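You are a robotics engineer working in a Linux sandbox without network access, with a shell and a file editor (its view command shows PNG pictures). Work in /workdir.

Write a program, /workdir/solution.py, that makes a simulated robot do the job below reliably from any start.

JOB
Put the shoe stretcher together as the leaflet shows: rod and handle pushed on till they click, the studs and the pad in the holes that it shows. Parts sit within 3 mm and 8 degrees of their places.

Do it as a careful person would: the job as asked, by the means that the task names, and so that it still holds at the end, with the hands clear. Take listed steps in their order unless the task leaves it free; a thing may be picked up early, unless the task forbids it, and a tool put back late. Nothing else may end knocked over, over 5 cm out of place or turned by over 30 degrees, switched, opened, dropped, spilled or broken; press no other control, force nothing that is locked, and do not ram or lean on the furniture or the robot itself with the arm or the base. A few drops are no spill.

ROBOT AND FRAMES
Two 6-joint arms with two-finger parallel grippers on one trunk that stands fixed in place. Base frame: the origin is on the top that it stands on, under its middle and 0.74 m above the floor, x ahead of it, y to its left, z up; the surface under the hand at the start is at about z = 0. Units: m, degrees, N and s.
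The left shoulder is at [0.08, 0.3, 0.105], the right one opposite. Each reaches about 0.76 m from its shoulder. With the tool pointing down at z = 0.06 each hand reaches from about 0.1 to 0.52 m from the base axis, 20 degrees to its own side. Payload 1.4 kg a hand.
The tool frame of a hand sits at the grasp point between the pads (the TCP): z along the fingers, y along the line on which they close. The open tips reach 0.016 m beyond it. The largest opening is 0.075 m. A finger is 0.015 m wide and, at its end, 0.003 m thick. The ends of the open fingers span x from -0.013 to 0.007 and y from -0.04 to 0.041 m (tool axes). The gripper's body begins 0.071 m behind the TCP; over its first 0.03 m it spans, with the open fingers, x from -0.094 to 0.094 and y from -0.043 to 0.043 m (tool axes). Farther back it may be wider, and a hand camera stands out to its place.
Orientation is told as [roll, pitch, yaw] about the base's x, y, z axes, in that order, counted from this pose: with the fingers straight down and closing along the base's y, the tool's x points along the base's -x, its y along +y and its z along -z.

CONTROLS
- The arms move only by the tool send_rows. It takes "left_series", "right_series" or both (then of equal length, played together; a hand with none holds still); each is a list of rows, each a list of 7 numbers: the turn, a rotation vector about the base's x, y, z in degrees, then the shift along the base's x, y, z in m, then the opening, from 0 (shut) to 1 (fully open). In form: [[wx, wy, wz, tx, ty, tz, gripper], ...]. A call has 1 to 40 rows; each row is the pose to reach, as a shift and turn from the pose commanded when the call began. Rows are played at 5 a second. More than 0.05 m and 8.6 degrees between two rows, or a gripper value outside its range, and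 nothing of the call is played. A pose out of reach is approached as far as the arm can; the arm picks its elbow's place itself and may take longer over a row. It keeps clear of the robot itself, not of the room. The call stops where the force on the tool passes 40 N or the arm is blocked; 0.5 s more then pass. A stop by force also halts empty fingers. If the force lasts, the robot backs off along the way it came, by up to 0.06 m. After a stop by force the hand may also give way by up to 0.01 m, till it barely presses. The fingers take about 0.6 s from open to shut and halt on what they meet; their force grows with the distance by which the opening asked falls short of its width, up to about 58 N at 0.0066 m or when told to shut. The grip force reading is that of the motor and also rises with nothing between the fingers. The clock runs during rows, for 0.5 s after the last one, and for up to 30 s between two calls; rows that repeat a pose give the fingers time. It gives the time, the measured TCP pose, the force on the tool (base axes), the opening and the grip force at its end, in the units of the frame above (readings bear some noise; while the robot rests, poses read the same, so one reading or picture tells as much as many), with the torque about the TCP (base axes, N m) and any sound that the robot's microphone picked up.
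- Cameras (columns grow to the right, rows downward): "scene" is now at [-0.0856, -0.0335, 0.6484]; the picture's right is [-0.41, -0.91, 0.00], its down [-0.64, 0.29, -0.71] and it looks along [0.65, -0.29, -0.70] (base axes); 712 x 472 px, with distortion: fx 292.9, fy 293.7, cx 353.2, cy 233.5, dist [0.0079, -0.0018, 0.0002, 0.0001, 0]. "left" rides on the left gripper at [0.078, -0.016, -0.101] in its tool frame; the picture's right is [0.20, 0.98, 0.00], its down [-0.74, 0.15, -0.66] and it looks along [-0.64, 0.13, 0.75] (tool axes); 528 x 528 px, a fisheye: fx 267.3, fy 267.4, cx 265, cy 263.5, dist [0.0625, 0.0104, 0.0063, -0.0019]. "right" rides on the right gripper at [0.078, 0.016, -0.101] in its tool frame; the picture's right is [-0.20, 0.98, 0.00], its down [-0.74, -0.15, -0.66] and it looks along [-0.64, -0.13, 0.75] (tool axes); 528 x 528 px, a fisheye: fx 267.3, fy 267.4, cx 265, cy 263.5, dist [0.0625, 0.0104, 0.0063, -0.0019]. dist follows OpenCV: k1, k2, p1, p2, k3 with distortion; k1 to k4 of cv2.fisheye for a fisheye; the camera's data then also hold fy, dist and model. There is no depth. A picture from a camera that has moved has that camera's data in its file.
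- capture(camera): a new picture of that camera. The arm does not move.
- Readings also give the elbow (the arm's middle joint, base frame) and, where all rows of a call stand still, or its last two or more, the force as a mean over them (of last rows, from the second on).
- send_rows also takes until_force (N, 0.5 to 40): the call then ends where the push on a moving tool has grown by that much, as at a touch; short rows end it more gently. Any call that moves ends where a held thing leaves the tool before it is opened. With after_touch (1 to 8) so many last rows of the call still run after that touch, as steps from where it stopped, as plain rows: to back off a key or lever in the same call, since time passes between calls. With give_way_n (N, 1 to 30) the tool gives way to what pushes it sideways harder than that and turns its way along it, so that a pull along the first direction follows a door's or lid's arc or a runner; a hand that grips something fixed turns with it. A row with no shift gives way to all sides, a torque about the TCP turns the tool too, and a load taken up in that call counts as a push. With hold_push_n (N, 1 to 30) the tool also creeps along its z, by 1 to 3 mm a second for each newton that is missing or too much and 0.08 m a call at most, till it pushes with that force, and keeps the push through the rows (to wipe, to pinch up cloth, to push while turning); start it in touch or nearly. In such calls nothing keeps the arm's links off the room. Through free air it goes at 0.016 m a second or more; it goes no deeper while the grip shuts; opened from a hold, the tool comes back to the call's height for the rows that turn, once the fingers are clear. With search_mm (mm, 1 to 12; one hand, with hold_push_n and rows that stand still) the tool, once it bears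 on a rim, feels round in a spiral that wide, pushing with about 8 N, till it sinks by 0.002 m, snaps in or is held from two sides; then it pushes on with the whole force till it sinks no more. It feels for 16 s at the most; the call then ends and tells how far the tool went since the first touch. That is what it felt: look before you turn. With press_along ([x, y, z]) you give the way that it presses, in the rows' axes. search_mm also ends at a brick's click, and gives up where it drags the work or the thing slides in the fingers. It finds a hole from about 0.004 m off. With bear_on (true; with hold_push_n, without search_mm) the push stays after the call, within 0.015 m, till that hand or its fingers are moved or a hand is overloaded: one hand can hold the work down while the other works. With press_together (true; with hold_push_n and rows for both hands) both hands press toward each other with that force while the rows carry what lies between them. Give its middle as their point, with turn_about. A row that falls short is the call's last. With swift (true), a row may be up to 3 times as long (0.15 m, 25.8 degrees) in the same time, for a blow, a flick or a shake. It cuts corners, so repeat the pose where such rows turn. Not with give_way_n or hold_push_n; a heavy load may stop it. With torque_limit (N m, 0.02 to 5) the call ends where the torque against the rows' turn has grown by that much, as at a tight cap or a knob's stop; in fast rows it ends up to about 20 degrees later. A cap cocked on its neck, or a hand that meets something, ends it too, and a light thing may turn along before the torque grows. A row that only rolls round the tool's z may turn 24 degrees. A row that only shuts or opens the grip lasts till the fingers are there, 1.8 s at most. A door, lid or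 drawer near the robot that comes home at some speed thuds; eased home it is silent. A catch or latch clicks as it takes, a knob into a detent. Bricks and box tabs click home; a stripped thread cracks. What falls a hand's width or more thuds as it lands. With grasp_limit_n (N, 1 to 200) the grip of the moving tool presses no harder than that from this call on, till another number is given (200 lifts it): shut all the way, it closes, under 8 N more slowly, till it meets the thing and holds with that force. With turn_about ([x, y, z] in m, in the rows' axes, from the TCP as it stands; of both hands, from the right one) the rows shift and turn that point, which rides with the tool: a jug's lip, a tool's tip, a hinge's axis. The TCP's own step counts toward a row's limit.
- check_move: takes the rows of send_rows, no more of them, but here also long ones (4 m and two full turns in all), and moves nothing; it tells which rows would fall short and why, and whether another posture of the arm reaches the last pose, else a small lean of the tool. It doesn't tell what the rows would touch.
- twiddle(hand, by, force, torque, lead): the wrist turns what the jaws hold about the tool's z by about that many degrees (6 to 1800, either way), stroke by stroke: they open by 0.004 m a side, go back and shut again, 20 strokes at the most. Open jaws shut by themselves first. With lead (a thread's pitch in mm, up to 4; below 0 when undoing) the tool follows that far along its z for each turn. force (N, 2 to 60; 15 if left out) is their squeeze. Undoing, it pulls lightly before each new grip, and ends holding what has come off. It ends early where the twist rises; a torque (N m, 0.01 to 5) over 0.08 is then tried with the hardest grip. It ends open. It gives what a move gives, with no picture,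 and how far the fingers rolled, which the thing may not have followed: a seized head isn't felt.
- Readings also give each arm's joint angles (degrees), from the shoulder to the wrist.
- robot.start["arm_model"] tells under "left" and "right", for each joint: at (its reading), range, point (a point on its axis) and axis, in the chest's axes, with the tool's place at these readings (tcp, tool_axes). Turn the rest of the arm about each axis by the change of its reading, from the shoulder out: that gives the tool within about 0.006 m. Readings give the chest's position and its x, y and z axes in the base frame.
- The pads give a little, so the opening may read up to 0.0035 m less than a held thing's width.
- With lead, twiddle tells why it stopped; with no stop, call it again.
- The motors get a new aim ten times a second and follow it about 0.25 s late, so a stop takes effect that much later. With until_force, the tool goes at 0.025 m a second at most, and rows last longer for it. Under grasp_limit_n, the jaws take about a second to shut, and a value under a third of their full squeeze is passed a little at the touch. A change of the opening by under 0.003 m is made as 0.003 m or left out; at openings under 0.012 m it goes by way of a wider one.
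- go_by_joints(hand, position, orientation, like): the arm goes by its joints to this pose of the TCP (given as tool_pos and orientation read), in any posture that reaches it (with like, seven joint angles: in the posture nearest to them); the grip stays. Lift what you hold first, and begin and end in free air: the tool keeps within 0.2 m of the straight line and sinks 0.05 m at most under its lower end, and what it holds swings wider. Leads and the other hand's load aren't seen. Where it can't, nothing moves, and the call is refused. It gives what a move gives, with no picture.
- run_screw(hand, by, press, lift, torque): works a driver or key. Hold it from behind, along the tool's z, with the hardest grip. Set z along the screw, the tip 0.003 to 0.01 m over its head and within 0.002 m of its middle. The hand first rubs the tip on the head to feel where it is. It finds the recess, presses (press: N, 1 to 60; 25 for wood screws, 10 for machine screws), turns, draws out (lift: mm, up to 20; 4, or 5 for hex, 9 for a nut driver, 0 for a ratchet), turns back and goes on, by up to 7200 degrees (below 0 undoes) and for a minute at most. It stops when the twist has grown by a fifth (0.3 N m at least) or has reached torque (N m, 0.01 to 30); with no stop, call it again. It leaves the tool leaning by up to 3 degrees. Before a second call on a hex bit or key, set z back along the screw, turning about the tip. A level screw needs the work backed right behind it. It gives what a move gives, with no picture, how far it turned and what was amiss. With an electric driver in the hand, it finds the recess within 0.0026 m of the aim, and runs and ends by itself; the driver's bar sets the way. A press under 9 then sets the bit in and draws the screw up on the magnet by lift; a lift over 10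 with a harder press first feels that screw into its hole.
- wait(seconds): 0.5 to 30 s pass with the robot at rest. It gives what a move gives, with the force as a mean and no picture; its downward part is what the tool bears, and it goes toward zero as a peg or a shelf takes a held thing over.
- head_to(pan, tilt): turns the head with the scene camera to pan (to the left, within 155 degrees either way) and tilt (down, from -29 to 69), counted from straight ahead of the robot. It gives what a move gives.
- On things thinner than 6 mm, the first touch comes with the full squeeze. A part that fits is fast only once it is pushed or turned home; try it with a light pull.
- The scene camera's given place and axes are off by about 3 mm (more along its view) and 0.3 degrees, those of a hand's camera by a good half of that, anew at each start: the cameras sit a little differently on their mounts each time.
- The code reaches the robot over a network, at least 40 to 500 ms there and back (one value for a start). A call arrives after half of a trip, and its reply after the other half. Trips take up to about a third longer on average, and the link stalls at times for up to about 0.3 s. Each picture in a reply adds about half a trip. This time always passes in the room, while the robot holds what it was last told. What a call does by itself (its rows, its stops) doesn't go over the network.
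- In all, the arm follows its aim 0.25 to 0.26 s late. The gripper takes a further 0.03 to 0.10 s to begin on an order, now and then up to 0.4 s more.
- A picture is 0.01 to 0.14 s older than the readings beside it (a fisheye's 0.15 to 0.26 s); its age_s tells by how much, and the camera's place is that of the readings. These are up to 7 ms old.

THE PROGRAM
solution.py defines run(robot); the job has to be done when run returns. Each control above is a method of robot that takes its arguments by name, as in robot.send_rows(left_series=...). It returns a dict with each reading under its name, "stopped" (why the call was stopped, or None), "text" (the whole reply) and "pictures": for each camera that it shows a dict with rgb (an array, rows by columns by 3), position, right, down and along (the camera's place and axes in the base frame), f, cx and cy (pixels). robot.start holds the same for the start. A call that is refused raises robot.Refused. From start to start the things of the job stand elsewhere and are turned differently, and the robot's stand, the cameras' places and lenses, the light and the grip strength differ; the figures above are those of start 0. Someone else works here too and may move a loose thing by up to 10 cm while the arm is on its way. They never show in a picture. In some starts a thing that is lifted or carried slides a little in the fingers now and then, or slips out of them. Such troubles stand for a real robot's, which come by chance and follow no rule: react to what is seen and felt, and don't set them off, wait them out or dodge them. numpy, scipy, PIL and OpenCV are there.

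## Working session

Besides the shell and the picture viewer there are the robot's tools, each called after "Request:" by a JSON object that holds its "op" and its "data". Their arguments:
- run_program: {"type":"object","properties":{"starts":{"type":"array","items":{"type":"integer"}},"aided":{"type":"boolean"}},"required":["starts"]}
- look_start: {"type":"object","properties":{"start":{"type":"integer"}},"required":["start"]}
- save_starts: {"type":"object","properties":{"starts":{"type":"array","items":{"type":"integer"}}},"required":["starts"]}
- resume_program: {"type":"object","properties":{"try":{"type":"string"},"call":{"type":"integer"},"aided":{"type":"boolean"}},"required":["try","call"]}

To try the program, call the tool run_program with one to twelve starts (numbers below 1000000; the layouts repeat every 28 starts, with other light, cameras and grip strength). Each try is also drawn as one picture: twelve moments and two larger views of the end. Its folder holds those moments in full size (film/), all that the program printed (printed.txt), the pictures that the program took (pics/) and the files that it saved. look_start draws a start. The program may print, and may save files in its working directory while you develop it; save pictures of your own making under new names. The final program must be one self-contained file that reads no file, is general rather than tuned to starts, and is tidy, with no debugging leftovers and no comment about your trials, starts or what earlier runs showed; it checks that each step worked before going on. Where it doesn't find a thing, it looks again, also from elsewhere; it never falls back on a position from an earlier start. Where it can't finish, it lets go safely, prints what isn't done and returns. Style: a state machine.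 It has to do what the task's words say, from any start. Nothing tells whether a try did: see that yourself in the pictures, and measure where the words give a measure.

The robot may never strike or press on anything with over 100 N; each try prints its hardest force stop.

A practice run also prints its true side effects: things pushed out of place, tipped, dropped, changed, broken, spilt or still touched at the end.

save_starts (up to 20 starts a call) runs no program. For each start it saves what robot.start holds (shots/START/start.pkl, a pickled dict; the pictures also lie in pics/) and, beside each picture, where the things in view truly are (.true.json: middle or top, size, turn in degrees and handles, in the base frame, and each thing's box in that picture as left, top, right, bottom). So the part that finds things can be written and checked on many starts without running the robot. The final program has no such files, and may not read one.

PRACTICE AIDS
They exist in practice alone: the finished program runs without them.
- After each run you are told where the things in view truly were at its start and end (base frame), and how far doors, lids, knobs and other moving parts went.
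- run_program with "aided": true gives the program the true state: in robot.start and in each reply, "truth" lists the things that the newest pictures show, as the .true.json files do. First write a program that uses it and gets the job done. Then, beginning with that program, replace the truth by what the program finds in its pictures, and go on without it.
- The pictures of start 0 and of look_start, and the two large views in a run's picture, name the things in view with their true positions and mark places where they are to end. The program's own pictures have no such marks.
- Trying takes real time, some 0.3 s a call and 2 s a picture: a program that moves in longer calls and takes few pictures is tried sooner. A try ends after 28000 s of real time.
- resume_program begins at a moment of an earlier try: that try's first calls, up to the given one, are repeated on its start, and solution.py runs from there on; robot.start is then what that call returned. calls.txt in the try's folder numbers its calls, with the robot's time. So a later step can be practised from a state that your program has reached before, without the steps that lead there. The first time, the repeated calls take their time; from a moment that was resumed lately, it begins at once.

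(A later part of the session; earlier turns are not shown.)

```bash
cd /workdir && wc -l src/*.py dev/hooks.py && cat src/f_job.py
```

```text
   196 src/a_geometry.py
   112 src/b2_parts.py
    91 src/b3_parts.py
    75 src/b_shapes.py
   101 src/c2_search.py
   471 src/c_vision.py
   257 src/d_motion.py
   162 src/e2_eyes.py
   273 src/e_plan.py
   552 src/f_job.py
   147 dev/hooks.py
  2437 total


# ---------------------------------------------------------------- the job

ON_RACK = {"rod": shift(-0.086, -0.009, 0.0237), "spacer": shift(0.115, -0.009, 0.0262),
           "handle": shift(0.222, 0.015, 0.0252), "pad": shift(-0.2353, 0.03, 0.0237) @ UP,
           "stud1": shift(-0.1644, -0.03, 0.0237) @ UP, "stud2": shift(-0.2124, -0.03, 0.0237) @ UP,
           "stud3": shift(-0.2604, -0.03, 0.0237) @ UP}
PARKED = {"left": np.array([60, -15, 95, 75, 0, 0]) * DEG, "right": np.array([-60, -15, 95, 75, 0, 0]) * DEG}
LOOKOUTS = [(0.24, 0.06), (0.08, 0.06), (0.15, -0.1), (-0.1, -0.1), (-0.2, 0.08), (0.15, -0.22), (-0.1, -0.22)]
BEFORE_MOUTH = 6 * MM
# Where a mouth is felt for, beside where it is seen, and the ways of feeling: (depth, aside, aside).
TRIES = np.array([(0, 0), (0, 0), (0, 1.5), (0, -1.5), (1.5, 0), (-1.5, 0), (0, 3), (0, -3)]) * MM
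STRAIGHT_ON = np.array([(-BEFORE_MOUTH, 0, 0), (12 * MM, 0, 0)])
ROUND_AND_ON = np.array([(3 + 4 * t, 4.5 * t * math.cos(15 * t), 4.5 * t * math.sin(15 * t)) for t in np.linspace(0, 1, 21)]
                        + [(8, 0, 0), (20, 0, 0)]) * MM
HOME = 2 * MM
MOST_SETBACKS, MOST_STEPS = 10, 500
FARTHEST = 0.665  # a part farther than this from both arms' feet can't be taken


class State(enum.Enum):
    """Each state is named after the method of Job that does its work and gives the next state."""

    SURVEY = "survey"
    CHOOSE = "choose"
    FIND = "find"
    PLAN = "plan"
    DRAW_BOARD = "draw_board"
    MAKE_ROOM = "make_room"
    TAKE = "take"
    PUT_DOWN = "put_down"
    LINE_UP = "line_up"
    ENGAGE = "engage"
    SEAT = "seat"
    LET_GO = "let_go"
    CHECK = "check"
    RECOVER = "recover"
    INSPECT = "inspect"
    RETURN_BOARD = "return_board"
    FINISH = "finish"
    GIVE_UP = "give_up"
    DONE = "done"


class Job:
    """name: the part in work. leg: its present carry. holder: the hand that backs the toe block.

    home: the parts that are on. drawn: how far the board has been drawn toward the robot.
    """

    def __init__(self, robot):
        self.rig = Rig(robot)
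        self.world, self.eyes = self.rig.world, Eyes(self.rig)
        self.home, self.clicked = set(), set()
        self.name = self.leg = self.holder = self.fork = self.problem = None
        self.misses, self.drawn = 0, 0.0
        self.setbacks, self.failed = collections.Counter(), collections.defaultdict(list)

    def run(self):
        state = State.SURVEY
        for count in itertools.count():
            if state is State.DONE:
                return
            state = self.step(State.GIVE_UP if count == MOST_STEPS else state)

    def step(self, state):
        try:
            return getattr(self, state.value)()
        except Trouble as trouble:
            self.problem = str(trouble)
            self.setbacks[self.name] += 1
            return State.RECOVER if self.setbacks[self.name] < MOST_SETBACKS else State.GIVE_UP

    # -- what the states share

    def look(self, side, *needed, fresh=()):
        self.eyes.look(side, fresh)
        for name in needed:
            if name in self.eyes.lost:
                raise Trouble(f"the {name} is not where it was")

    def seat_pose(self, name):
        return self.world.pose("toe") @ PARTS[name].seat

    def off_seat(self, name):
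        """Where a part's mouth is, as seen from its seat: x is how far it has yet to go."""
        return carry(inverse(self.seat_pose(name)), self.world.pose(name)[:3, 3])

    def is_engaged(self, name):
        off, askew = self.off_seat(name), angle_between(self.world.pose(name)[:3, 0], self.seat_pose(name)[:3, 0])
        return -0.01 < off[0] < PARTS[name].entry - 6 * MM and np.linalg.norm(off[1:]) < 4 * MM and askew < 20 * DEG

    def held(self):
        """The hand that has the part in work with its grip as it is now, or None."""
        if self.leg is None or self.world.root(self.name) is None:
            return None
        side, grip = self.leg.side, self.leg.grip
        mounts = grip.mounts and self.name not in self.eyes.lost
        mounts &= not PARTS[self.name].on_rod or self.setbacks[self.name] % 4 != 3
        return side, Grip(0, self.world.relative(side, self.name), grip.point, grip.width, mounts, grip.excess)

    def is_too_far(self, name):
        middle = carry(self.world.pose(name), SHAPES[name][0].centre)
        return min(np.linalg.norm((middle - SHOULDER[side])[:2]) for side in SIDES) > FARTHEST

    def goal(self, distance, aside=(0, 0)):
        """The hand's pose that holds the part a distance before its seat."""
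        pose = self.seat_pose(self.name) @ shift(distance, *aside) @ self.leg.goal
        return pose @ inverse(self.world.relative(self.name, self.leg.side))

    def approach(self, side, target, tool, tolerance):
        """Brings the open hand to the pose `tool` in a thing's frame, looking at the thing on the way."""
        rig, world = self.rig, self.world
        planned = world.pose(target) @ tool
        rig.travel(side, rig.joints_for(side, backed_off(planned, HOVER)))
        self.look(side, target)
        if not self.eyes.total(self.eyes.matches, target).confirms():
            self.eyes.lost.add(target)
        for distance in (0.035, 0.018, 0, 0, 0, 0, 0):
            goal = world.pose(target) @ tool
            if target in self.eyes.lost or np.linalg.norm(goal[:3, 3] - planned[:3, 3]) > 0.02:
                raise Trouble(f"the {target} is not where it was")
            if (np.abs(carry(inverse(goal), world.pose(side)[:3, 3])) < tolerance).all():
                return
            rig.settle(side, backed_off(goal, distance), 1.0 if distance else 0.7)
            self.look(side)
        if np.linalg.norm(carry(inverse(goal), world.pose(side)[:3, 3])) > 4 * MM:
            raise Trouble(f"the {side} hand doesn't get to the {target}")

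    def view(self, point, shunned=()):
        """Looks at a point with the hand that can do so best; tells whether one can."""
        plans = [(*plan_view(self.world, side, point, shunned), side) for side in SIDES
                 if side != self.holder and not self.world.load(side)]
        cost, joints, side = min(plans, key=lambda plan: plan[0], default=(math.inf, None, None))
        if joints is not None:
            self.rig.travel(side, joints)
            self.look(side)
        return joints is not None

    def withdraw(self, side, opening, distance=0.04):
        self.rig.set_opening(side, opening)
        self.rig.move(side, backed_off(self.world.pose(side), distance))

    def hold_toe(self, side, fork):
        """Stands a hand's fingers before the toe block's nose, unless they stand there already."""
        rig, world = self.rig, self.world
        if self.holder == side and np.linalg.norm(carry(inverse(self.fork), world.relative(side, "toe")[:3, 3])) < 0.02:
            return
        self.leave_toe()
        rig.set_opening(side, MAX_OPENING)
        self.approach(side, "toe", fork, 2.5 * MM)
        self.holder, self.fork = side, fork
        rig.set_opening(side, FORK_OPENING)
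        rig.glide(side, world.pose("toe") @ shift(0.006, 0, 0) @ fork)
        world.loosen("toe", 2 * SLID)
        self.look(side, "toe")

    def leave_toe(self):
        side, self.holder = self.holder, None
        if side:
            self.rig.relax([side])
            self.rig.set_opening(side, MAX_OPENING)
            self.rig.move(side, raised(backed_off(self.world.pose(side), 0.05), 0.02))
            self.world.loosen("toe", SLID)

    def park(self, side):
        if side == self.holder:
            self.leave_toe()
        if np.abs(self.world.joints[side] - PARKED[side]).max() > 8 * DEG:
            self.rig.travel(side, PARKED[side])

    def holder_lean(self, push):
        side, world = self.holder, self.world
        tips = carry(world.pose(side), TIP_LENGTH * EZ)
        return {side: lean_for(world, side, world.joints[side], holding_force(world.pose("toe"), push), tips)}

    def brace(self):
        """Has the fork press on the mat."""
        if self.leg.fork is not None and not self.rig.lean[self.holder].any():
            self.rig.exert(self.holder_lean(0))

    def look_at_work(self, touching=False):
        """Looks at the held part before its seat; a touch moves things and bends the arm."""
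        world, side = self.world, self.leg.side
        world.loosen("toe", spread([0, 0, 0.4], [1.5, 0.5, 0]) * (1 if touching else 0.4))
        if touching:
            world.loosen("board", spread([0, 0, 0.03], [0.2, 0.2, 0]))
            world.loosen(self.name, spread(0.3, 0.1))
            world.loosen_arm(side, 0.5)
        self.look(side, self.name, "toe", fresh=[self.name] * touching)

    def has_clicked(self):
        if self.rig.clicks:
            self.clicked.add(self.name)
        return PARTS[self.name].clicks and self.name in self.clicked

    def push(self, side, part):
        """Pushes the part home, ever harder until it clicks, with the other hand against the toe block."""
        rig, world = self.rig, self.world
        seat = self.seat_pose(self.name)
        lean = lean_for(world, side, world.joints[side], -seat[:3, 0], seat[:3, 3])
        for force in np.arange(6, part.push + 1, 3) if part.clicks else [part.push]:
            leans = {side: force * lean, **(self.holder_lean(force) if part.on_rod else {})}
            if self.has_clicked() or not all(bearable(world.joints[s], leans[s]) for s in leans):
                break
            rig.exert(leans)
        rig.relax()

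    def back_out(self):
        """Draws the held part straight back if it is at or past its mouth."""
        side, off, entry = self.leg.side, self.off_seat(self.name), PARTS[self.name].entry
        if -0.01 < off[0] < entry + 0.01 and np.linalg.norm(off[1:]) < 0.015:
            way = self.seat_pose(self.name)[:3, 0] * (entry + 0.012 - off[0])
            self.rig.glide(side, shift(way) @ self.world.pose(side), step=4 * MM)

    def lose(self, name):
        """Tells the model that a part has fallen somewhere."""
        self.world.attach(name, "board")
        self.world.loosen(name, LYING)
        self.eyes.lost.add(name)
        self.home.discard(name)
        self.clicked.discard(name)

    def slide_board(self, distance):
        """Squeezes the board between both hands and slides it along its length, pushing no harder than it takes."""
        rig, world = self.rig, self.world
        self.leave_toe()
        poses = plan_squeeze(world, distance)
        if poses is None:
            raise Trouble("there is no room to take hold of the board")

        def beside(side, gap, height):
            return world.pose("board") @ shift(0, math.copysign(gap, poses[side][1, 3]), height) @ poses[side]

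        for side in SIDES:
            rig.set_opening(side, 0)
            rig.travel(side, rig.joints_for(side, beside(side, 6 * MM, 0.04)))
            for height in (0.012, 0):
                self.look(side)
                rig.settle(side, beside(side, 4 * MM, height))
        first, tools = world.pose("board"), {side: beside(side, 0, 0) for side in SIDES}
        drawn, push, gone = self.drawn, 0, 0
        for _ in range(45):
            aim = shift(first[:3, 0] * (gone + np.clip(distance - gone, -0.008, 0.008)))
            aims = {side: rig.joints_for(side, aim @ tools[side]) for side in SIDES}
            rig.exert({side: lean_for(world, side, aims[side], squeezing_force(first, side, SQUEEZE, push),
                                      carry(aim @ tools[side], TIP_LENGTH * EZ)) for side in SIDES}, aims)
            step = np.mean([(world.pose(side) - tools[side])[:3, 3] @ first[:3, 0] for side in SIDES]) - gone
            world.bodies["board"].local = world.pose("board") @ shift(step, 0, 0)
            world.loosen("board", spread([0, 0, 0.1], [1, 1, 0]) * abs(step) / (2 * MM))
            gone, self.drawn = gone + step, drawn - gone - step
            push = np.clip(push + math.copysign(1.5, distance) * (abs(step) < 4 * MM), -0.7 * SQUEEZE, 0.7 * SQUEEZE)
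            if (distance - gone) * np.sign(distance) < 4 * MM:
                break
        rig.exert({side: np.zeros(6) for side in SIDES}, {side: world.joints[side] for side in SIDES})
        for side in SIDES:
            world.loosen_arm(side, 0.3)
            rig.move(side, raised(world.pose(side), 0.05))
            rig.set_opening(side, MAX_OPENING)
        for camera in ("scene", *SIDES):
            self.eyes.look(camera)
        self.drawn = drawn - carry(inverse(first), world.pose("board")[:3, 3])[0]
        if abs(drawn - self.drawn - distance) > 0.02:
            raise Trouble("the board doesn't slide")

    # -- the states

    def survey(self):
        """Finds the board with what is on it and learns how each hand's camera truly looks."""
        rig, world, eyes = self.rig, self.world, self.eyes
        picture = rig.capture("scene")
        board = find_board(world, picture)
        for pan in (-40, 0, 40, -80, 80):
            if board is None:
                rig.call("head_to", pan=pan, tilt=50)
                picture = rig.capture("scene")
                board = find_board(world, picture)
        if board is None:
            self.problem = "the board is nowhere to be seen"
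            return State.GIVE_UP
        world.place("board", None, board, spread([0, 0, 3], [10, 10, 0]))
        world.balance(picture)
        world.place("rack", "board", shift(0, -0.09, 0), 2 * SLID)
        world.place("toe", "board", shift(-0.068, 0.04, 0.024), 3 * SLID)
        for name, pose in ON_RACK.items():
            world.place(name, "rack", pose, spread(0.7, [1, 0.5, 0.4]))
        world.fit(picture, ["board", "rack", "toe"])
        eyes.lost.add("heel")
        eyes.look("scene")
        eyes.locate_leaflet()
        for side in reversed(SIDES):
            joints = plan_view(world, side, carry(world.pose("toe"), [-0.06, 0, 0]))[1]
            if joints is not None:
                rig.travel(side, joints)
                self.look(side)
                eyes.locate_leaflet()
            self.park(side)
        eyes.look("scene")
        eyes.locate_leaflet()
        self.name = next(iter(PARTS))
        return State.CHOOSE

    def choose(self):
        """Takes up the first step of the leaflet that isn't done."""
        if self.held():
            return State.FIND if "toe" in self.eyes.lost else State.PLAN
        to_do = [name for name in PARTS if name not in self.home]
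        self.name, self.leg = to_do[0] if to_do else "toe", None
        if self.eyes.lost & {"toe", "heel", self.name}:
            return State.FIND
        if any(self.is_too_far(name) for name in to_do) and room_to_draw(self.world) > 0.02:
            return State.DRAW_BOARD
        return State.PLAN if to_do else State.INSPECT

    def draw_board(self):
        """Brings the board within reach."""
        self.slide_board(-room_to_draw(self.world))
        return State.CHOOSE

    def find(self):
        """Looks for a lost thing: where the scene camera suggests, where it was, then all round."""
        world, eyes = self.world, self.eyes
        name = next(name for name in ("toe", "heel", self.name) if name in eyes.lost)
        places = [floor_under(world, world.pose(name)[:3, 3])] if world.is_known(name) else []
        eyes.look("scene")
        hints = eyes.patches(name, 2)
        places = [place for _, place in hints[:1]] + places + [place for _, place in hints[1:]]
        shunned = []
        if name == "toe" or self.held():
            self.leave_toe()
        for place in places + [carry(world.pose("board"), [*spot, 0]) for spot in LOOKOUTS] + places:
            if self.view(place, shunned):
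                if name not in eyes.lost or eyes.search(name):
                    return State.CHOOSE
                shunned.append(world.camera_pose(eyes.picture)[:3, 3])
        for side in SIDES:
            self.park(side)
        raise Trouble(f"the {name} is nowhere to be seen")

    def plan(self):
        world, name, held = self.world, self.name, self.held()
        engaged = self.is_engaged(name) and not held
        planner = Planner(world, name, engaged, held, self.failed[name])
        leg = planner.first_leg() or (held and planner.last_leg())
        if leg is None:
            if not held and not self.drawn and room_to_draw(world) > 0.02:
                return State.DRAW_BOARD
            self.eyes.lost.add(name)
            raise Trouble(f"the {name} is out of reach")
        self.leg, body = leg, world.bodies[name]
        if engaged:
            world.attach(name, "toe")
            body.local = PARTS[name].seat @ shift(self.off_seat(name)[0], 0, 0) @ leg.goal
        else:
            body.local = body.local @ leg.twin
        return State.MAKE_ROOM

    def make_room(self):
        """Has the other hand back the toe block if the part goes on the rod, else keep away."""
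        side, other = self.leg.side, OTHER[self.leg.side]
        if self.holder == side:
            self.leave_toe()
        if self.leg.fork is not None:
            if self.holder != other:
                self.park(side)
            self.hold_toe(other, self.leg.fork)
        elif self.holder != other or not PARTS[self.name].on_rod:
            self.park(other)
        return State.TAKE if not self.held() else State.LINE_UP if self.leg.mounts else State.PUT_DOWN

    def take(self):
        rig, world, name, side, grip = self.rig, self.world, self.name, self.leg.side, self.leg.grip
        engaged = self.is_engaged(name)
        rig.set_opening(side, grip.opening(0.018))
        self.approach(side, name, grip.tool, np.array([1.8, 1.8, 1.3]) * MM)
        rig.set_opening(side, 0)
        if not -3.5 * MM < world.opening[side] - grip.width < grip.excess + 1 * MM:
            raise Trouble(f"the fingers did not close on the {name}")
        rig.width[side] = grip.width
        world.attach(name, side)
        world.loosen(name, spread([4, 0.7, 4], [0.4, 2, 0.4]) * (2.5 if grip.excess else 1))
        if not grip.excess:
            world.constrain(name, side, lambda pose: np.array([carry(pose, grip.point)[1] / (0.2 * MM),
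                                                               *pose[[0, 2], :3] @ grip.tool[:3, 1] / (0.5 * DEG)]))
        self.misses = rig.clicks = 0
        if engaged:
            return State.SEAT
        rig.move(side, raised(world.pose(side), 0.03), step=0.008)
        world.loosen("rack", SLID)
        world.loosen(name, spread(0.5, 0.2))
        self.look(side, name, fresh=[name])
        return State.LINE_UP if self.leg.mounts else State.PLAN

    def put_down(self):
        """Sets the part on the mat, to take it anew."""
        rig, world, name, side = self.rig, self.world, self.name, self.leg.side

        def goal(height):
            return raised(world.pose("board") @ self.leg.goal @ inverse(world.relative(name, side)), height)

        self.back_out()
        rig.travel(side, rig.joints_for(side, goal(LIFT)))
        self.look(side)
        rig.settle(side, goal(6 * MM))
        self.look(side)
        rig.glide(side, goal(-1.5 * MM))
        rig.set_opening(side, self.leg.grip.opening(0.018))
        world.place(name, "board", shift(*(world.relative(name, "board") - self.leg.goal)[:2, 3], 0) @ self.leg.goal, LYING)
        rig.move(side, backed_off(world.pose(side), HOVER))
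        self.look(side)
        return State.CHOOSE

    def line_up(self):
        """Brings the part's mouth before the place where it goes on, by sight."""
        rig, name, side, part = self.rig, self.name, self.leg.side, PARTS[self.name]
        aside = TRIES[self.misses] + [0, part.above]
        self.back_out()
        if np.linalg.norm(self.off_seat(name) - (part.entry + 0.012) * EX) > 0.015:
            rig.travel(side, rig.joints_for(side, raised(self.goal(part.entry + 0.015), 0.015)))
            self.look(side, name, "toe")
        rig.settle(side, self.goal(part.entry + 0.012, aside))
        self.brace()
        self.look_at_work()
        for tolerance in np.array([0.8, 1.0, 1.3, 2]) * MM:
            rig.settle(side, self.goal(part.entry + BEFORE_MOUTH, aside))
            self.look_at_work()
            if np.linalg.norm(self.off_seat(name)[1:] - aside) < tolerance:
                break
        return State.ENGAGE

    def engage(self):
        """Feels for the mouth: the part gets some millimetres on only where it fits."""
        rig, name, side, part = self.rig, self.name, self.leg.side, PARTS[self.name]
        for way in (STRAIGHT_ON, ROUND_AND_ON):
            rig.glide(side, *[self.goal(part.entry - point[0], TRIES[self.misses] + point[1:]) for point in way], step=2 * MM)
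            self.look_at_work(touching=True)
            if self.is_engaged(name):
                return State.SEAT
        self.misses = (self.misses + 1) % len(TRIES)
        if not self.misses:
            raise Trouble(f"the {name} doesn't go on")
        return State.LINE_UP

    def seat(self):
        """Slides the part along to its seat and pushes it home."""
        rig, name, side, part = self.rig, self.name, self.leg.side, PARTS[self.name]
        left = self.off_seat(name)[0]
        self.brace()
        for distance in np.linspace(left, 0, 1 + math.ceil(max(left - 3 * MM, 0) / 0.045))[1:]:
            rig.glide(side, self.goal(distance), step=2.5 * MM)
            self.look_at_work(touching=True)
            if self.off_seat(name)[0] > distance + 0.02:
                return State.LINE_UP
        self.push(side, part)
        self.look_at_work(touching=True)
        return State.LET_GO

    def let_go(self):
        world, name, part = self.world, self.name, PARTS[self.name]
        self.rig.relax()
        left = 0 if self.has_clicked() else max(self.off_seat(name)[0], 0)
        play = np.abs(part.seat[:3, 0]) * (0 if self.has_clicked() else 3) + 0.2
        world.place(name, "toe", part.seat @ shift(left, 0, 0) @ self.leg.goal, spread([2, 0.2, 0.2], play))
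        self.withdraw(self.leg.side, self.leg.grip.opening(0.008))
        world.loosen("toe", SLID)
        return State.CHECK

    def check(self):
        """A part is home if it is seen at its seat and, where it has to, has clicked."""
        name = self.name
        self.look(self.leg.side, "toe")
        if self.eyes.matches[name].refutes():
            self.lose(name)
            raise Trouble(f"the {name} is not on its seat")
        if self.off_seat(name)[0] > HOME or (PARTS[name].clicks and name not in self.clicked):
            raise Trouble(f"the {name} has not gone home")
        self.home.add(name)
        return State.CHOOSE

    def recover(self):
        """After a setback: goes on with a part that is still held, else gets the hands clear."""
        rig, world, name = self.rig, self.world, self.name
        if rig.dropper():
            rig.width[rig.dropper()] = 0.0
            self.lose(name)
        rig.relax()
        if self.leg:
            self.failed[name].append((self.leg.side, self.leg.grip))
        for side in SIDES:
            if side != self.holder and not world.load(side):
                if rig.asked_opening[side] == 0:
                    rig.set_opening(side, min(world.opening[side] + 0.016, MAX_OPENING))
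                if Obstacles(world, side).gap(world.joints[side], world.opening[side], 0.01) < 0.01:
                    rig.move(side, backed_off(world.pose(side), 0.03))
        if self.held() and self.is_engaged(name):
            return State.SEAT if self.setbacks[name] % 2 and not self.eyes.lost & {name, "toe"} else State.LET_GO
        return State.CHOOSE if name else State.SURVEY

    def inspect(self):
        """Measures once more where all parts sit; one that doesn't is taken up again."""
        world = self.world
        self.leave_toe()
        for name in PARTS:
            world.loosen(name, spread(0, 2 * np.abs(PARTS[name].seat[:3, 0])))
        seen, shunned = set(), []
        for spot in (-0.08, 0.07, -0.08, 0.07):
            if len(seen) < len(PARTS) and self.view(carry(world.pose("toe"), [spot, 0, 0]), shunned):
                shunned.append(world.camera_pose(self.eyes.picture)[:3, 3])
                seen |= {name for name in PARTS if self.eyes.matches[name].confirms()}
                for name in set(PARTS) - seen:
                    if self.eyes.matches[name].refutes():
                        self.lose(name)
        self.home -= {name for name in seen if self.off_seat(name)[0] > HOME + 0.5 * MM}
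        if len(self.home) < len(PARTS):
            raise Trouble("a part has left its seat")
        return State.RETURN_BOARD

    def return_board(self):
        """Slides the board back to where it was."""
        if abs(self.drawn) > 0.02:
            self.slide_board(self.drawn)
        return State.FINISH

    def finish(self):
        for side in SIDES:
            self.park(side)
        print("The shoe stretcher is put together.")
        return State.DONE

    def give_up(self):
        """Sets down what is held, puts the board back and clears the hands, as far as that goes."""
        def set_down():
            self.rig.relax()
            if self.held() and self.is_engaged(self.name):
                self.let_go()
            elif self.held():
                self.leg = Planner(self.world, self.name, held=self.held()).last_leg() or self.leg
                if not self.leg.mounts:
                    self.put_down()

        if self.name:
            for action in (set_down, self.return_board, *[functools.partial(self.park, side) for side in SIDES]):
                with contextlib.suppress(Trouble):
                    action()
        missing = [name for name in PARTS if name not in self.home] or ["clearing up"]
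        print(f"Not done: {', '.join(missing)} ({self.problem}).")
        return State.DONE


def run(robot):
    Job(robot).run()
```

```bash
cd /workdir && cat src/a_geometry.py src/d_motion.py
```

```text
import collections
import contextlib
import enum
import functools
import itertools
import math
import re

import cv2
import numpy as np
from scipy.spatial import ConvexHull
from scipy.spatial.transform import Rotation

# ---------------------------------------------------------------- geometry
# Metres and radians; a pose is a 4 x 4 matrix.

MM = 0.001
DEG = math.pi / 180
EX, EY, EZ = np.eye(3)


def skew(v):
    return np.array([[0, -v[2], v[1]], [v[2], 0, -v[0]], [-v[1], v[0], 0]])


def unit(v):
    return v / np.maximum(np.linalg.norm(v, axis=-1, keepdims=True), 1e-12)


def turn(vector):
    """The pose that turns by a rotation vector."""
    result = np.eye(4)
    result[:3, :3] = cv2.Rodrigues(np.asarray(vector, float))[0]
    return result


def shift(*vector):
    """The pose that shifts by x, y, z or by one vector."""
    result = np.eye(4)
    result[:3, 3] = np.ravel(vector)
    return result


def frame(x_axis, z_axis, origin):
    result = shift(origin)
    z_axis = unit(np.asarray(z_axis, float))
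    y_axis = unit(np.cross(z_axis, x_axis))
    result[:3, :3] = np.column_stack([np.cross(y_axis, z_axis), y_axis, z_axis])
    return result


def righted(pose, up=EZ):
    """The pose rolled about its x axis till its z axis is nearest to `up`."""
    return frame(pose[:3, 0], np.cross(pose[:3, 0], np.cross(up + 1e-6 * pose[:3, 2], pose[:3, 0])), pose[:3, 3])


def inverse(pose):
    result = np.eye(4)
    result[:3, :3] = pose[:3, :3].T
    result[:3, 3] = -pose[:3, 3] @ pose[:3, :3]
    return result


def carry(pose, points):
    return np.asarray(points) @ pose[:3, :3].T + pose[:3, 3]


def turn_between(start, end):
    """The rotation vector, in the outer axes, from one pose to another."""
    return Rotation.from_matrix(end[:3, :3] @ start[:3, :3].T).as_rotvec()


def nudged(pose, step):
    """The pose turned about its origin and shifted, both in the outer axes."""
    result = turn(step[:3]) @ pose
    result[:3, 3] = pose[:3, 3] + step[3:]
    return result


def twist_matrix(axes, origin):
    """Maps a step along `axes` (turn about `origin`, shift) to a twist in the base frame."""
    result = np.zeros((6, 6))
    result[:3, :3] = result[3:, 3:] = axes
    result[3:, :3] = skew(origin) @ axes
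    return result


def step_between(start, end):
    """The step that `nudged` takes from one pose to another."""
    return np.concatenate([turn_between(start, end), end[:3, 3] - start[:3, 3]])


def spread(degrees, millimetres):
    """The uncertainty of a pose: turns about and shifts along three axes."""
    return np.concatenate([np.broadcast_to(degrees, 3) * DEG, np.broadcast_to(millimetres, 3) * MM])


def heading(vector):
    return math.atan2(vector[1], vector[0])


def angle_between(a, b):
    return math.acos(np.clip(unit(a) @ unit(b), -1, 1))


# ---------------------------------------------------------------- arm kinematics

SIDES = ("left", "right")
SHOULDER = {"left": np.array([0.06, 0.3, 0.105]), "right": np.array([0.06, -0.3, 0.105])}
SHOULDER_OUT, UPPER_ARM, FOREARM, WRIST = 0.02, 0.264, 0.25224, 0.074
ELBOW_STRAIGHT = 13.76 * DEG
TOOL_OFFSET = np.array([0.044, 0, 0.1663])
JOINT_LOW = np.array([-148, -88, 14, -88, -88, -118]) * DEG
JOINT_HIGH = np.array([148, 118, 175, 88, 88, 118]) * DEG
STIFFNESS = np.array([80.0, 80, 80, 10, 10, 10])  # N m per radian that a joint lies off its aim
FINGERS_DOWN = np.diag([-1.0, 1, -1, 1])
MAX_OPENING = 0.075


class Chain:
    """An arm at given joint angles: a point on each joint's axis, the axes and the tool's pose."""

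    def __init__(self, side, q):
        out = np.array([math.cos(q[0]), math.sin(q[0]), 0])
        across = np.array([-out[1], out[0], 0])

        def slope(angle):
            return out * math.sin(angle) + EZ * math.cos(angle)

        pitch = q[1] + q[2] + q[3]
        shoulder = SHOULDER[side] + SHOULDER_OUT * out
        elbow = shoulder + UPPER_ARM * slope(q[1])
        wrist = elbow + FOREARM * slope(q[1] + q[2] - ELBOW_STRAIGHT)
        centre = wrist + WRIST * slope(pitch)
        swing = slope(pitch + math.pi / 2)
        z_axis = slope(pitch) * math.cos(q[4]) - across * math.sin(q[4])
        y_axis = across * math.cos(q[4]) + slope(pitch) * math.sin(q[4])
        cos, sin = math.cos(q[5]), math.sin(q[5])
        self.tool = np.eye(4)
        self.tool[:3, :3] = np.array([swing * cos + y_axis * sin, y_axis * cos - swing * sin, z_axis]).T
        self.tool[:3, 3] = centre + self.tool[:3, :3] @ TOOL_OFFSET
        self.points = np.array([SHOULDER[side], shoulder, elbow, wrist, centre, centre])
        self.axes = np.array([EZ, across, across, across, swing, z_axis])

    def twists(self):
        return np.vstack([self.axes.T, np.cross(self.points, self.axes).T])

    def torques(self, force, point):
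        """The joint torques that exert `force` at `point`."""
        return np.cross(self.axes, point - self.points) @ force

    def weight_torques(self):
        """The torques that the arm's own weight puts on its joints."""
        masses = ((1.5, self.points[1:3].mean(0), 2), (1.0, self.points[2:4].mean(0), 3),
                  (0.9, self.points[4], 4), (0.8, carry(self.tool, [-0.035, 0, -0.1]), 6))
        return sum(self.torques(-9.81 * kg * EZ, at) * (np.arange(6) < n) for kg, at, n in masses)


def solve_joints(side, tools):
    """The joint angles for one tool pose or many, whatever their limits; NaN beyond the arm's length."""
    axes = tools[..., :3, :3]
    x, y, z = np.moveaxis(tools[..., :3, 3] - axes @ TOOL_OFFSET - SHOULDER[side], -1, 0)
    q0 = np.arctan2(y, x)
    cos, sin = np.cos(q0)[..., None], np.sin(q0)[..., None]
    outward, across = cos * axes[..., 0, :] + sin * axes[..., 1, :], cos * axes[..., 1, :] - sin * axes[..., 0, :]
    pitch = (np.arctan2(outward[..., 2], axes[..., 2, 2]) + 0.5) % (2 * math.pi) - 0.5
    out, up = np.hypot(x, y) - SHOULDER_OUT - WRIST * np.sin(pitch), z - WRIST * np.cos(pitch)
    bend = (out * out + up * up - UPPER_ARM ** 2 - FOREARM ** 2) / (2 * UPPER_ARM * FOREARM)
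    bend = np.arccos(np.where(np.abs(bend) <= 1, bend, np.nan))
    q1 = np.arctan2(out, up) - np.arctan2(FOREARM * np.sin(bend), UPPER_ARM + FOREARM * np.cos(bend))
    q2 = bend + ELBOW_STRAIGHT
    return np.stack([q0, q1, q2, pitch - q1 - q2, np.arcsin(np.clip(-across[..., 2], -1, 1)),
                     np.arctan2(across[..., 0], across[..., 1])], axis=-1)


def joint_room(q):
    """How far each joint is from its nearer limit (below 0: beyond it, or out of reach)."""
    return np.nan_to_num(np.minimum(q - JOINT_LOW, JOINT_HIGH - q), nan=-math.pi)


def read_tool(reply, side):
    pose = shift(reply[side + "_tool_pos"])
    pose[:3, :3] = Rotation.from_euler("xyz", reply[side + "_orientation"], degrees=True).as_matrix()
    return pose @ FINGERS_DOWN


def read_joints(reply, side):
    """The joint angles; the tool's pose gives them more finely, except with a stretched elbow."""
    q = np.delete(np.array(reply[side + "_joint angles"], float), 2) * DEG
    q[4] -= math.pi / 2
    if side == "left":
        q[[0, 4, 5]] *= -1
    fine = solve_joints(side, read_tool(reply, side))
    return fine if np.abs(fine - q).max() < 1.0 * DEG else q




# ---------------------------------------------------------------- moving

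OTHER = {"left": "right", "right": "left"}
JOINT_MARGIN = 2 * DEG
ROW_LENGTH, ROW_TURN = 0.035, 6.5 * DEG
TRAVEL_GAP = 0.025
WRIST_OUT = 0.09  # nearer to the first joint's axis, the tool's pose hardly tells that joint's angle
MOST_LEAN = 29 * DEG  # an arm whose joint lies farther off its aim stops as blocked
MOST_BIAS = np.array([1.5, 2, 2, 4, 4, 4]) * DEG  # a joint that rests farther off is held back by something
# A joint sticks anywhere near its aim. Shaking the aim, ever less, leaves the joint in the middle.
SHAKE = np.array([0.6, 1.5, -1.3, 1.2, 1.2, 1.2]) * DEG
FADING = [1, -0.9, 0.8, -0.7, 0.6, -0.52, 0.44, -0.36, 0.28, -0.2, 0.1, 0, 0]


class Trouble(Exception):
    """A step did not go as planned."""


class Obstacles:
    """All that an arm and its load must not touch."""

    def __init__(self, world, side, ignore=(), extra=()):
        self.world, self.side = world, side
        self.load = [(solid, world.relative(name, side)) for name in world.load(side) if name not in ignore
                     for solid in SHAPES[name] if solid.opaque]
        solids = [(solid, np.eye(4)) for solid in (TABLE, *STAND)] + list(extra)
        solids += [(solid, pose) for name, solid, pose in world.placed_solids()
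                   if solid.opaque and name not in (*ignore, side + " arm") and world.root(name) != side]
        self.planes = [solid.planes @ inverse(pose) - [0, 0, 0, solid.margin] for solid, pose in solids]
        self.probes = [carry(pose, solid.probes) for solid, pose in solids]
        self.margins = [solid.margin for solid, _ in solids]
        self.all_planes = np.vstack(self.planes)
        self.firsts = np.cumsum([0] + [len(planes) for planes in self.planes[:-1]])

    def solids_gap(self, solids, enough):
        """The least distance of the placed solids from the obstacles, or `enough`."""
        centres = np.array([[*carry(pose, solid.centre), 1] for solid, pose in solids])
        least = np.maximum.reduceat(centres @ self.all_planes.T, self.firsts, axis=1)
        least -= np.array([[solid.radius + solid.margin] for solid, _ in solids])
        result = enough
        for i, j in zip(*np.nonzero(least < enough)):
            solid, pose = solids[i]
            planes = self.planes[j] @ pose
            gap = (solid.probes @ planes[:, :3].T + planes[:, 3]).max(1).min() - solid.margin
            if gap < result + solid.radius:
                inner = solid.clearance(carry(inverse(pose), self.probes[j])).min()
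                result = min(result, gap, inner - solid.margin - self.margins[j])
        return result

    def gap(self, q, opening, enough=TRAVEL_GAP):
        """The least distance of the arm, its hand and its load from anything, or `enough`."""
        if joint_room(q).min() < JOINT_MARGIN:
            return -1.0
        hand, chain = self.world.hand_at(self.side, q), self.world.true_chain(self.side, q)
        if np.cross(chain.points[4] - chain.points[0], chain.axes[1])[2] < WRIST_OUT:
            return -1.0
        limbs = arm_solids(chain)
        solids = [(solid, hand @ pose) for solid, pose in hand_solids(self.side, opening) + self.load]
        points = np.vstack([carry(pose, solid.corners) for solid, pose in solids])
        own = min(solid.clearance(carry(inverse(pose), points)).min() for solid, pose in limbs[:2])
        return min(own + 0.01, self.solids_gap(solids + limbs[2:], enough))


def dense(side, corners, length=ROW_LENGTH, angle=ROW_TURN):
    """Joint angles along straight lines from corner to corner, in short steps; without the first corner."""
    path = []
    for start, end in zip(corners, corners[1:]):
        tools = [Chain(side, q).tool for q in np.linspace(start, end, 7)]
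        steps = max(max(np.linalg.norm(step[3:]) / length, np.linalg.norm(step[:3]) / angle)
                    for step in map(step_between, tools, tools[1:]))
        path += list(np.linspace(start, end, 2 + int(6 * steps))[1:])
    return path


def find_route(obstacles, start, goal, opening, room, dice):
    """Corners of a way that leaves all things `room`, less only near its ends; or None."""
    side = obstacles.side
    ends = [(Chain(side, q).tool[:3, 3], obstacles.gap(q, opening) - 1.5 * MM) for q in (start, goal)]

    def is_free(corners):
        path = dense(side, corners, 0.015, 5 * DEG)[:-1]
        for i in sorted(range(len(path)), key=lambda i: i % 5):
            place = Chain(side, path[i]).tool[:3, 3]
            need = min(room, *(gap + 0.2 * np.linalg.norm(place - end) for end, gap in ends))
            if obstacles.gap(path[i], opening, need) < need:
                return False
        return True

    def raised(q, angle):
        return q - angle * np.eye(6)[1]

    if is_free([start, goal]):
        return [start, goal]
    for first, last in ((3, 3), (6, 6), (12, 12), (0, 15), (15, 0), (22, 22)):
        corners = [start, raised(start, first * DEG), raised(goal, last * DEG), goal]
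        if is_free(corners):
            return corners
    reached = [[start]], [[goal]]
    for attempt in range(300):
        near, far = reached[attempt % 2], reached[1 - attempt % 2]
        way = near[dice.integers(len(near))]
        corner = way[-1] + dice.normal(0, 18 * DEG, 6) * dice.uniform(0.2, 1.3)
        corner += dice.uniform(0, 0.4) * (far[0][0] - way[-1])
        if obstacles.gap(corner, opening) >= room and is_free([way[-1], corner]):
            near.append(way + [corner])
            for rest in sorted(far, key=lambda other: len(other) + np.abs(other[-1] - corner).sum())[:2]:
                if is_free([corner, rest[-1]]):
                    corners = near[-1] + rest[::-1]
                    return corners[::-1] if attempt % 2 else corners
    return None


def lean_for(world, side, q, force, point):
    """By how much an arm that stays at q has to be aimed past it to exert `force` at `point`."""
    return world.true_chain(side, q).torques(force, point) / STIFFNESS


def bearable(q, lean):
    return np.abs(lean).max() <= MOST_LEAN and joint_room(q + lean).min() > 0


class Rig:
    """The robot's controls, in terms of the world model.

    An arm's command is the sum of three sets of joint angles. aim: where it is to rest. bias: what
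    makes up for its sag. lean: what makes it exert a force. width: that of a hand's load.
    """

    def __init__(self, robot):
        self.robot, self.world = robot, World(robot.start)
        self.aim, self.command = dict(self.world.joints), dict(self.world.joints)
        self.bias = {side: np.zeros(6) for side in SIDES}
        self.lean = {side: np.zeros(6) for side in SIDES}
        self.asked_opening = {side: MAX_OPENING for side in SIDES}
        self.width = {side: 0.0 for side in SIDES}
        self.shakes = {side: 0 for side in SIDES}
        self.clicks = 0
        self.dice = np.random.default_rng(0)

    def call(self, control, **arguments):
        try:
            reply = getattr(self.robot, control)(**arguments)
        except self.robot.Refused as refusal:
            raise Trouble(f"{control} was refused: {refusal}") from None
        if "left_tool_pos" in reply:
            self.world.take_readings(reply)
        self.clicks += any(word in str(reply.get("heard")) for word in ("snap", "click"))
        return reply

    def dropper(self):
        """The hand whose fingers have shut on nothing since they took hold, or None."""
        return next((side for side in SIDES if self.width[side] and self.world.opening[side] < self.width[side] - 4.5 * MM), None)

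    def rows(self, side, commands):
        start = Chain(side, self.command[side]).tool
        grip = float(np.clip(self.asked_opening[side] / MAX_OPENING, 0, 1))
        steps = [step_between(start, Chain(side, q).tool) for q in commands]
        return [[*map(float, step[:3] / DEG), *map(float, step[3:]), grip] for step in steps]

    def send(self, commands):
        """Sends equally many joint commands to both arms, in as many calls as it takes."""
        lead = max(len(dense(side, [self.command[side], commands[side][0]])) for side in SIDES)
        commands = {side: [*np.linspace(self.command[side], way[0], lead + 1)[1:], *way[1:]] for side, way in commands.items()}
        count = 40 if max(np.ptp(way, axis=0).max() for way in commands.values()) < 50 * DEG else 22
        reply = self.call("send_rows", **{side + "_series": self.rows(side, commands[side][:count]) for side in SIDES})
        stopped = "out of reach" if "out of reach" in reply["text"] else reply["stopped"]
        self.command = {side: self.world.joints[side] if stopped else commands[side][:count][-1] for side in SIDES}
        # A fork that the toe block leaves also counts as a grip that is lost; that is no reason to stop.
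        if self.dropper() or (stopped and "left the tool" not in stopped):
            for side in SIDES:
                self.lean[side] = self.lean[side] * (not stopped)
                self.aim[side] = self.command[side] - self.bias[side] - self.lean[side]
            raise Trouble(f"a move ended early: {stopped}" if stopped else "a part has left the fingers")
        if stopped:
            count = int(re.search(r"row (\d+)", stopped).group(1)) - 1
        if count < len(commands["left"]):
            self.send({side: way[count:] for side, way in commands.items()})

    def play(self, side, path):
        """Takes an arm's aim through a path of joint angles."""
        paths = {side: path, OTHER[side]: [self.aim[OTHER[side]]] * len(path)}
        self.aim[side] = path[-1]
        self.send({arm: [q + self.bias[arm] + self.lean[arm] for q in paths[arm]] for arm in SIDES})

    def set_opening(self, side, opening):
        self.asked_opening[side], self.width[side] = opening, 0.0
        self.play(side, [self.aim[side]] * 5)

    def exert(self, leans, aims=()):
        """Changes the arms' leans, and with them their aims, little by little."""
        self.lean.update(leans)
        self.aim.update(aims)
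        goals = {side: self.aim[side] + self.bias[side] + self.lean[side] for side in SIDES}
        count = 2 + int(max(np.abs(goals[side] - self.command[side]).max() for side in SIDES) / (2 * DEG))
        self.send({side: [*np.linspace(self.command[side], goal, count)[1:], goal] for side, goal in goals.items()})

    def relax(self, sides=SIDES):
        leaning = [side for side in sides if self.lean[side].any()]
        if leaning:
            self.exert({side: np.zeros(6) for side in leaning})
        for side in leaning:
            self.world.loosen_arm(side, 0.3)

    def joints_for(self, side, tool):
        q = self.world.joints_for(side, tool)
        if joint_room(q).min() < JOINT_MARGIN / 2:
            raise Trouble(f"the {side} hand can't reach its goal")
        return q

    def travel(self, side, goal):
        """Goes round all things to the joint angles `goal`."""
        world, obstacles = self.world, Obstacles(self.world, side)
        opening = world.opening[side] if self.width[side] else max(world.opening[side], self.asked_opening[side])
        for room in (TRAVEL_GAP, TRAVEL_GAP / 2, TRAVEL_GAP / 5):
            corners = find_route(obstacles, world.joints[side], goal, opening, room, self.dice)
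            if corners:
                self.shakes[side] = 0
                return self.play(side, dense(side, [self.aim[side]] + corners[1:], room + 0.01) + [goal] * 3)
        raise Trouble(f"no free way for the {side} hand")

    def line(self, side, tools, step):
        """The path along which the hand goes straight from its aim to one pose after the other."""
        path = []
        for start, end in zip([self.world.hand_at(side, self.aim[side]), *tools], tools):
            way = step_between(start, end)
            count = 1 + int(max(np.linalg.norm(way[:3]) / (4 * DEG), np.linalg.norm(way[3:]) / step))
            path += [self.joints_for(side, nudged(start, way * (i + 1) / count)) for i in range(count)]
        return path

    def move(self, side, *tools, step=0.012):
        path = self.line(side, tools, step)
        self.play(side, path + path[-1:] * 2)

    def settle(self, side, tool, strength=1.0):
        """Goes straight to a pose in free air, shakes the joints into place and learns their bias."""
        path = self.line(side, [tool], 0.012)
        self.shakes[side] = 1 if len(path) > 3 else self.shakes[side] + 1
        self.play(side, path + [path[-1] + k * strength * SHAKE for k in FADING])
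        change = (self.aim[side] - self.world.joints[side]) * max(1 / self.shakes[side], 0.33)
        bias = np.clip(self.bias[side] + change, -MOST_BIAS, MOST_BIAS)
        self.aim[side], self.bias[side] = self.aim[side] + self.bias[side] - bias, bias

    def glide(self, side, *tools, step=1.5 * MM, strength=0.8):
        """Goes slowly straight through poses; the shaking keeps the joints from sticking and parts from jamming."""
        path = self.line(side, tools, step)
        shaken = [q + (-1) ** (len(path) - i) * strength * SHAKE for i, q in enumerate(path)]
        self.play(side, shaken + [path[-1] + k * strength * SHAKE for k in FADING[2:]])

    def capture(self, camera):
        picture = Picture(camera, self.call("capture", camera=camera)["pictures"][camera])
        if camera in SIDES:
            self.world.learn_mount(picture)
        if self.world.is_known("board"):
            self.world.balance(picture)
        return picture
```

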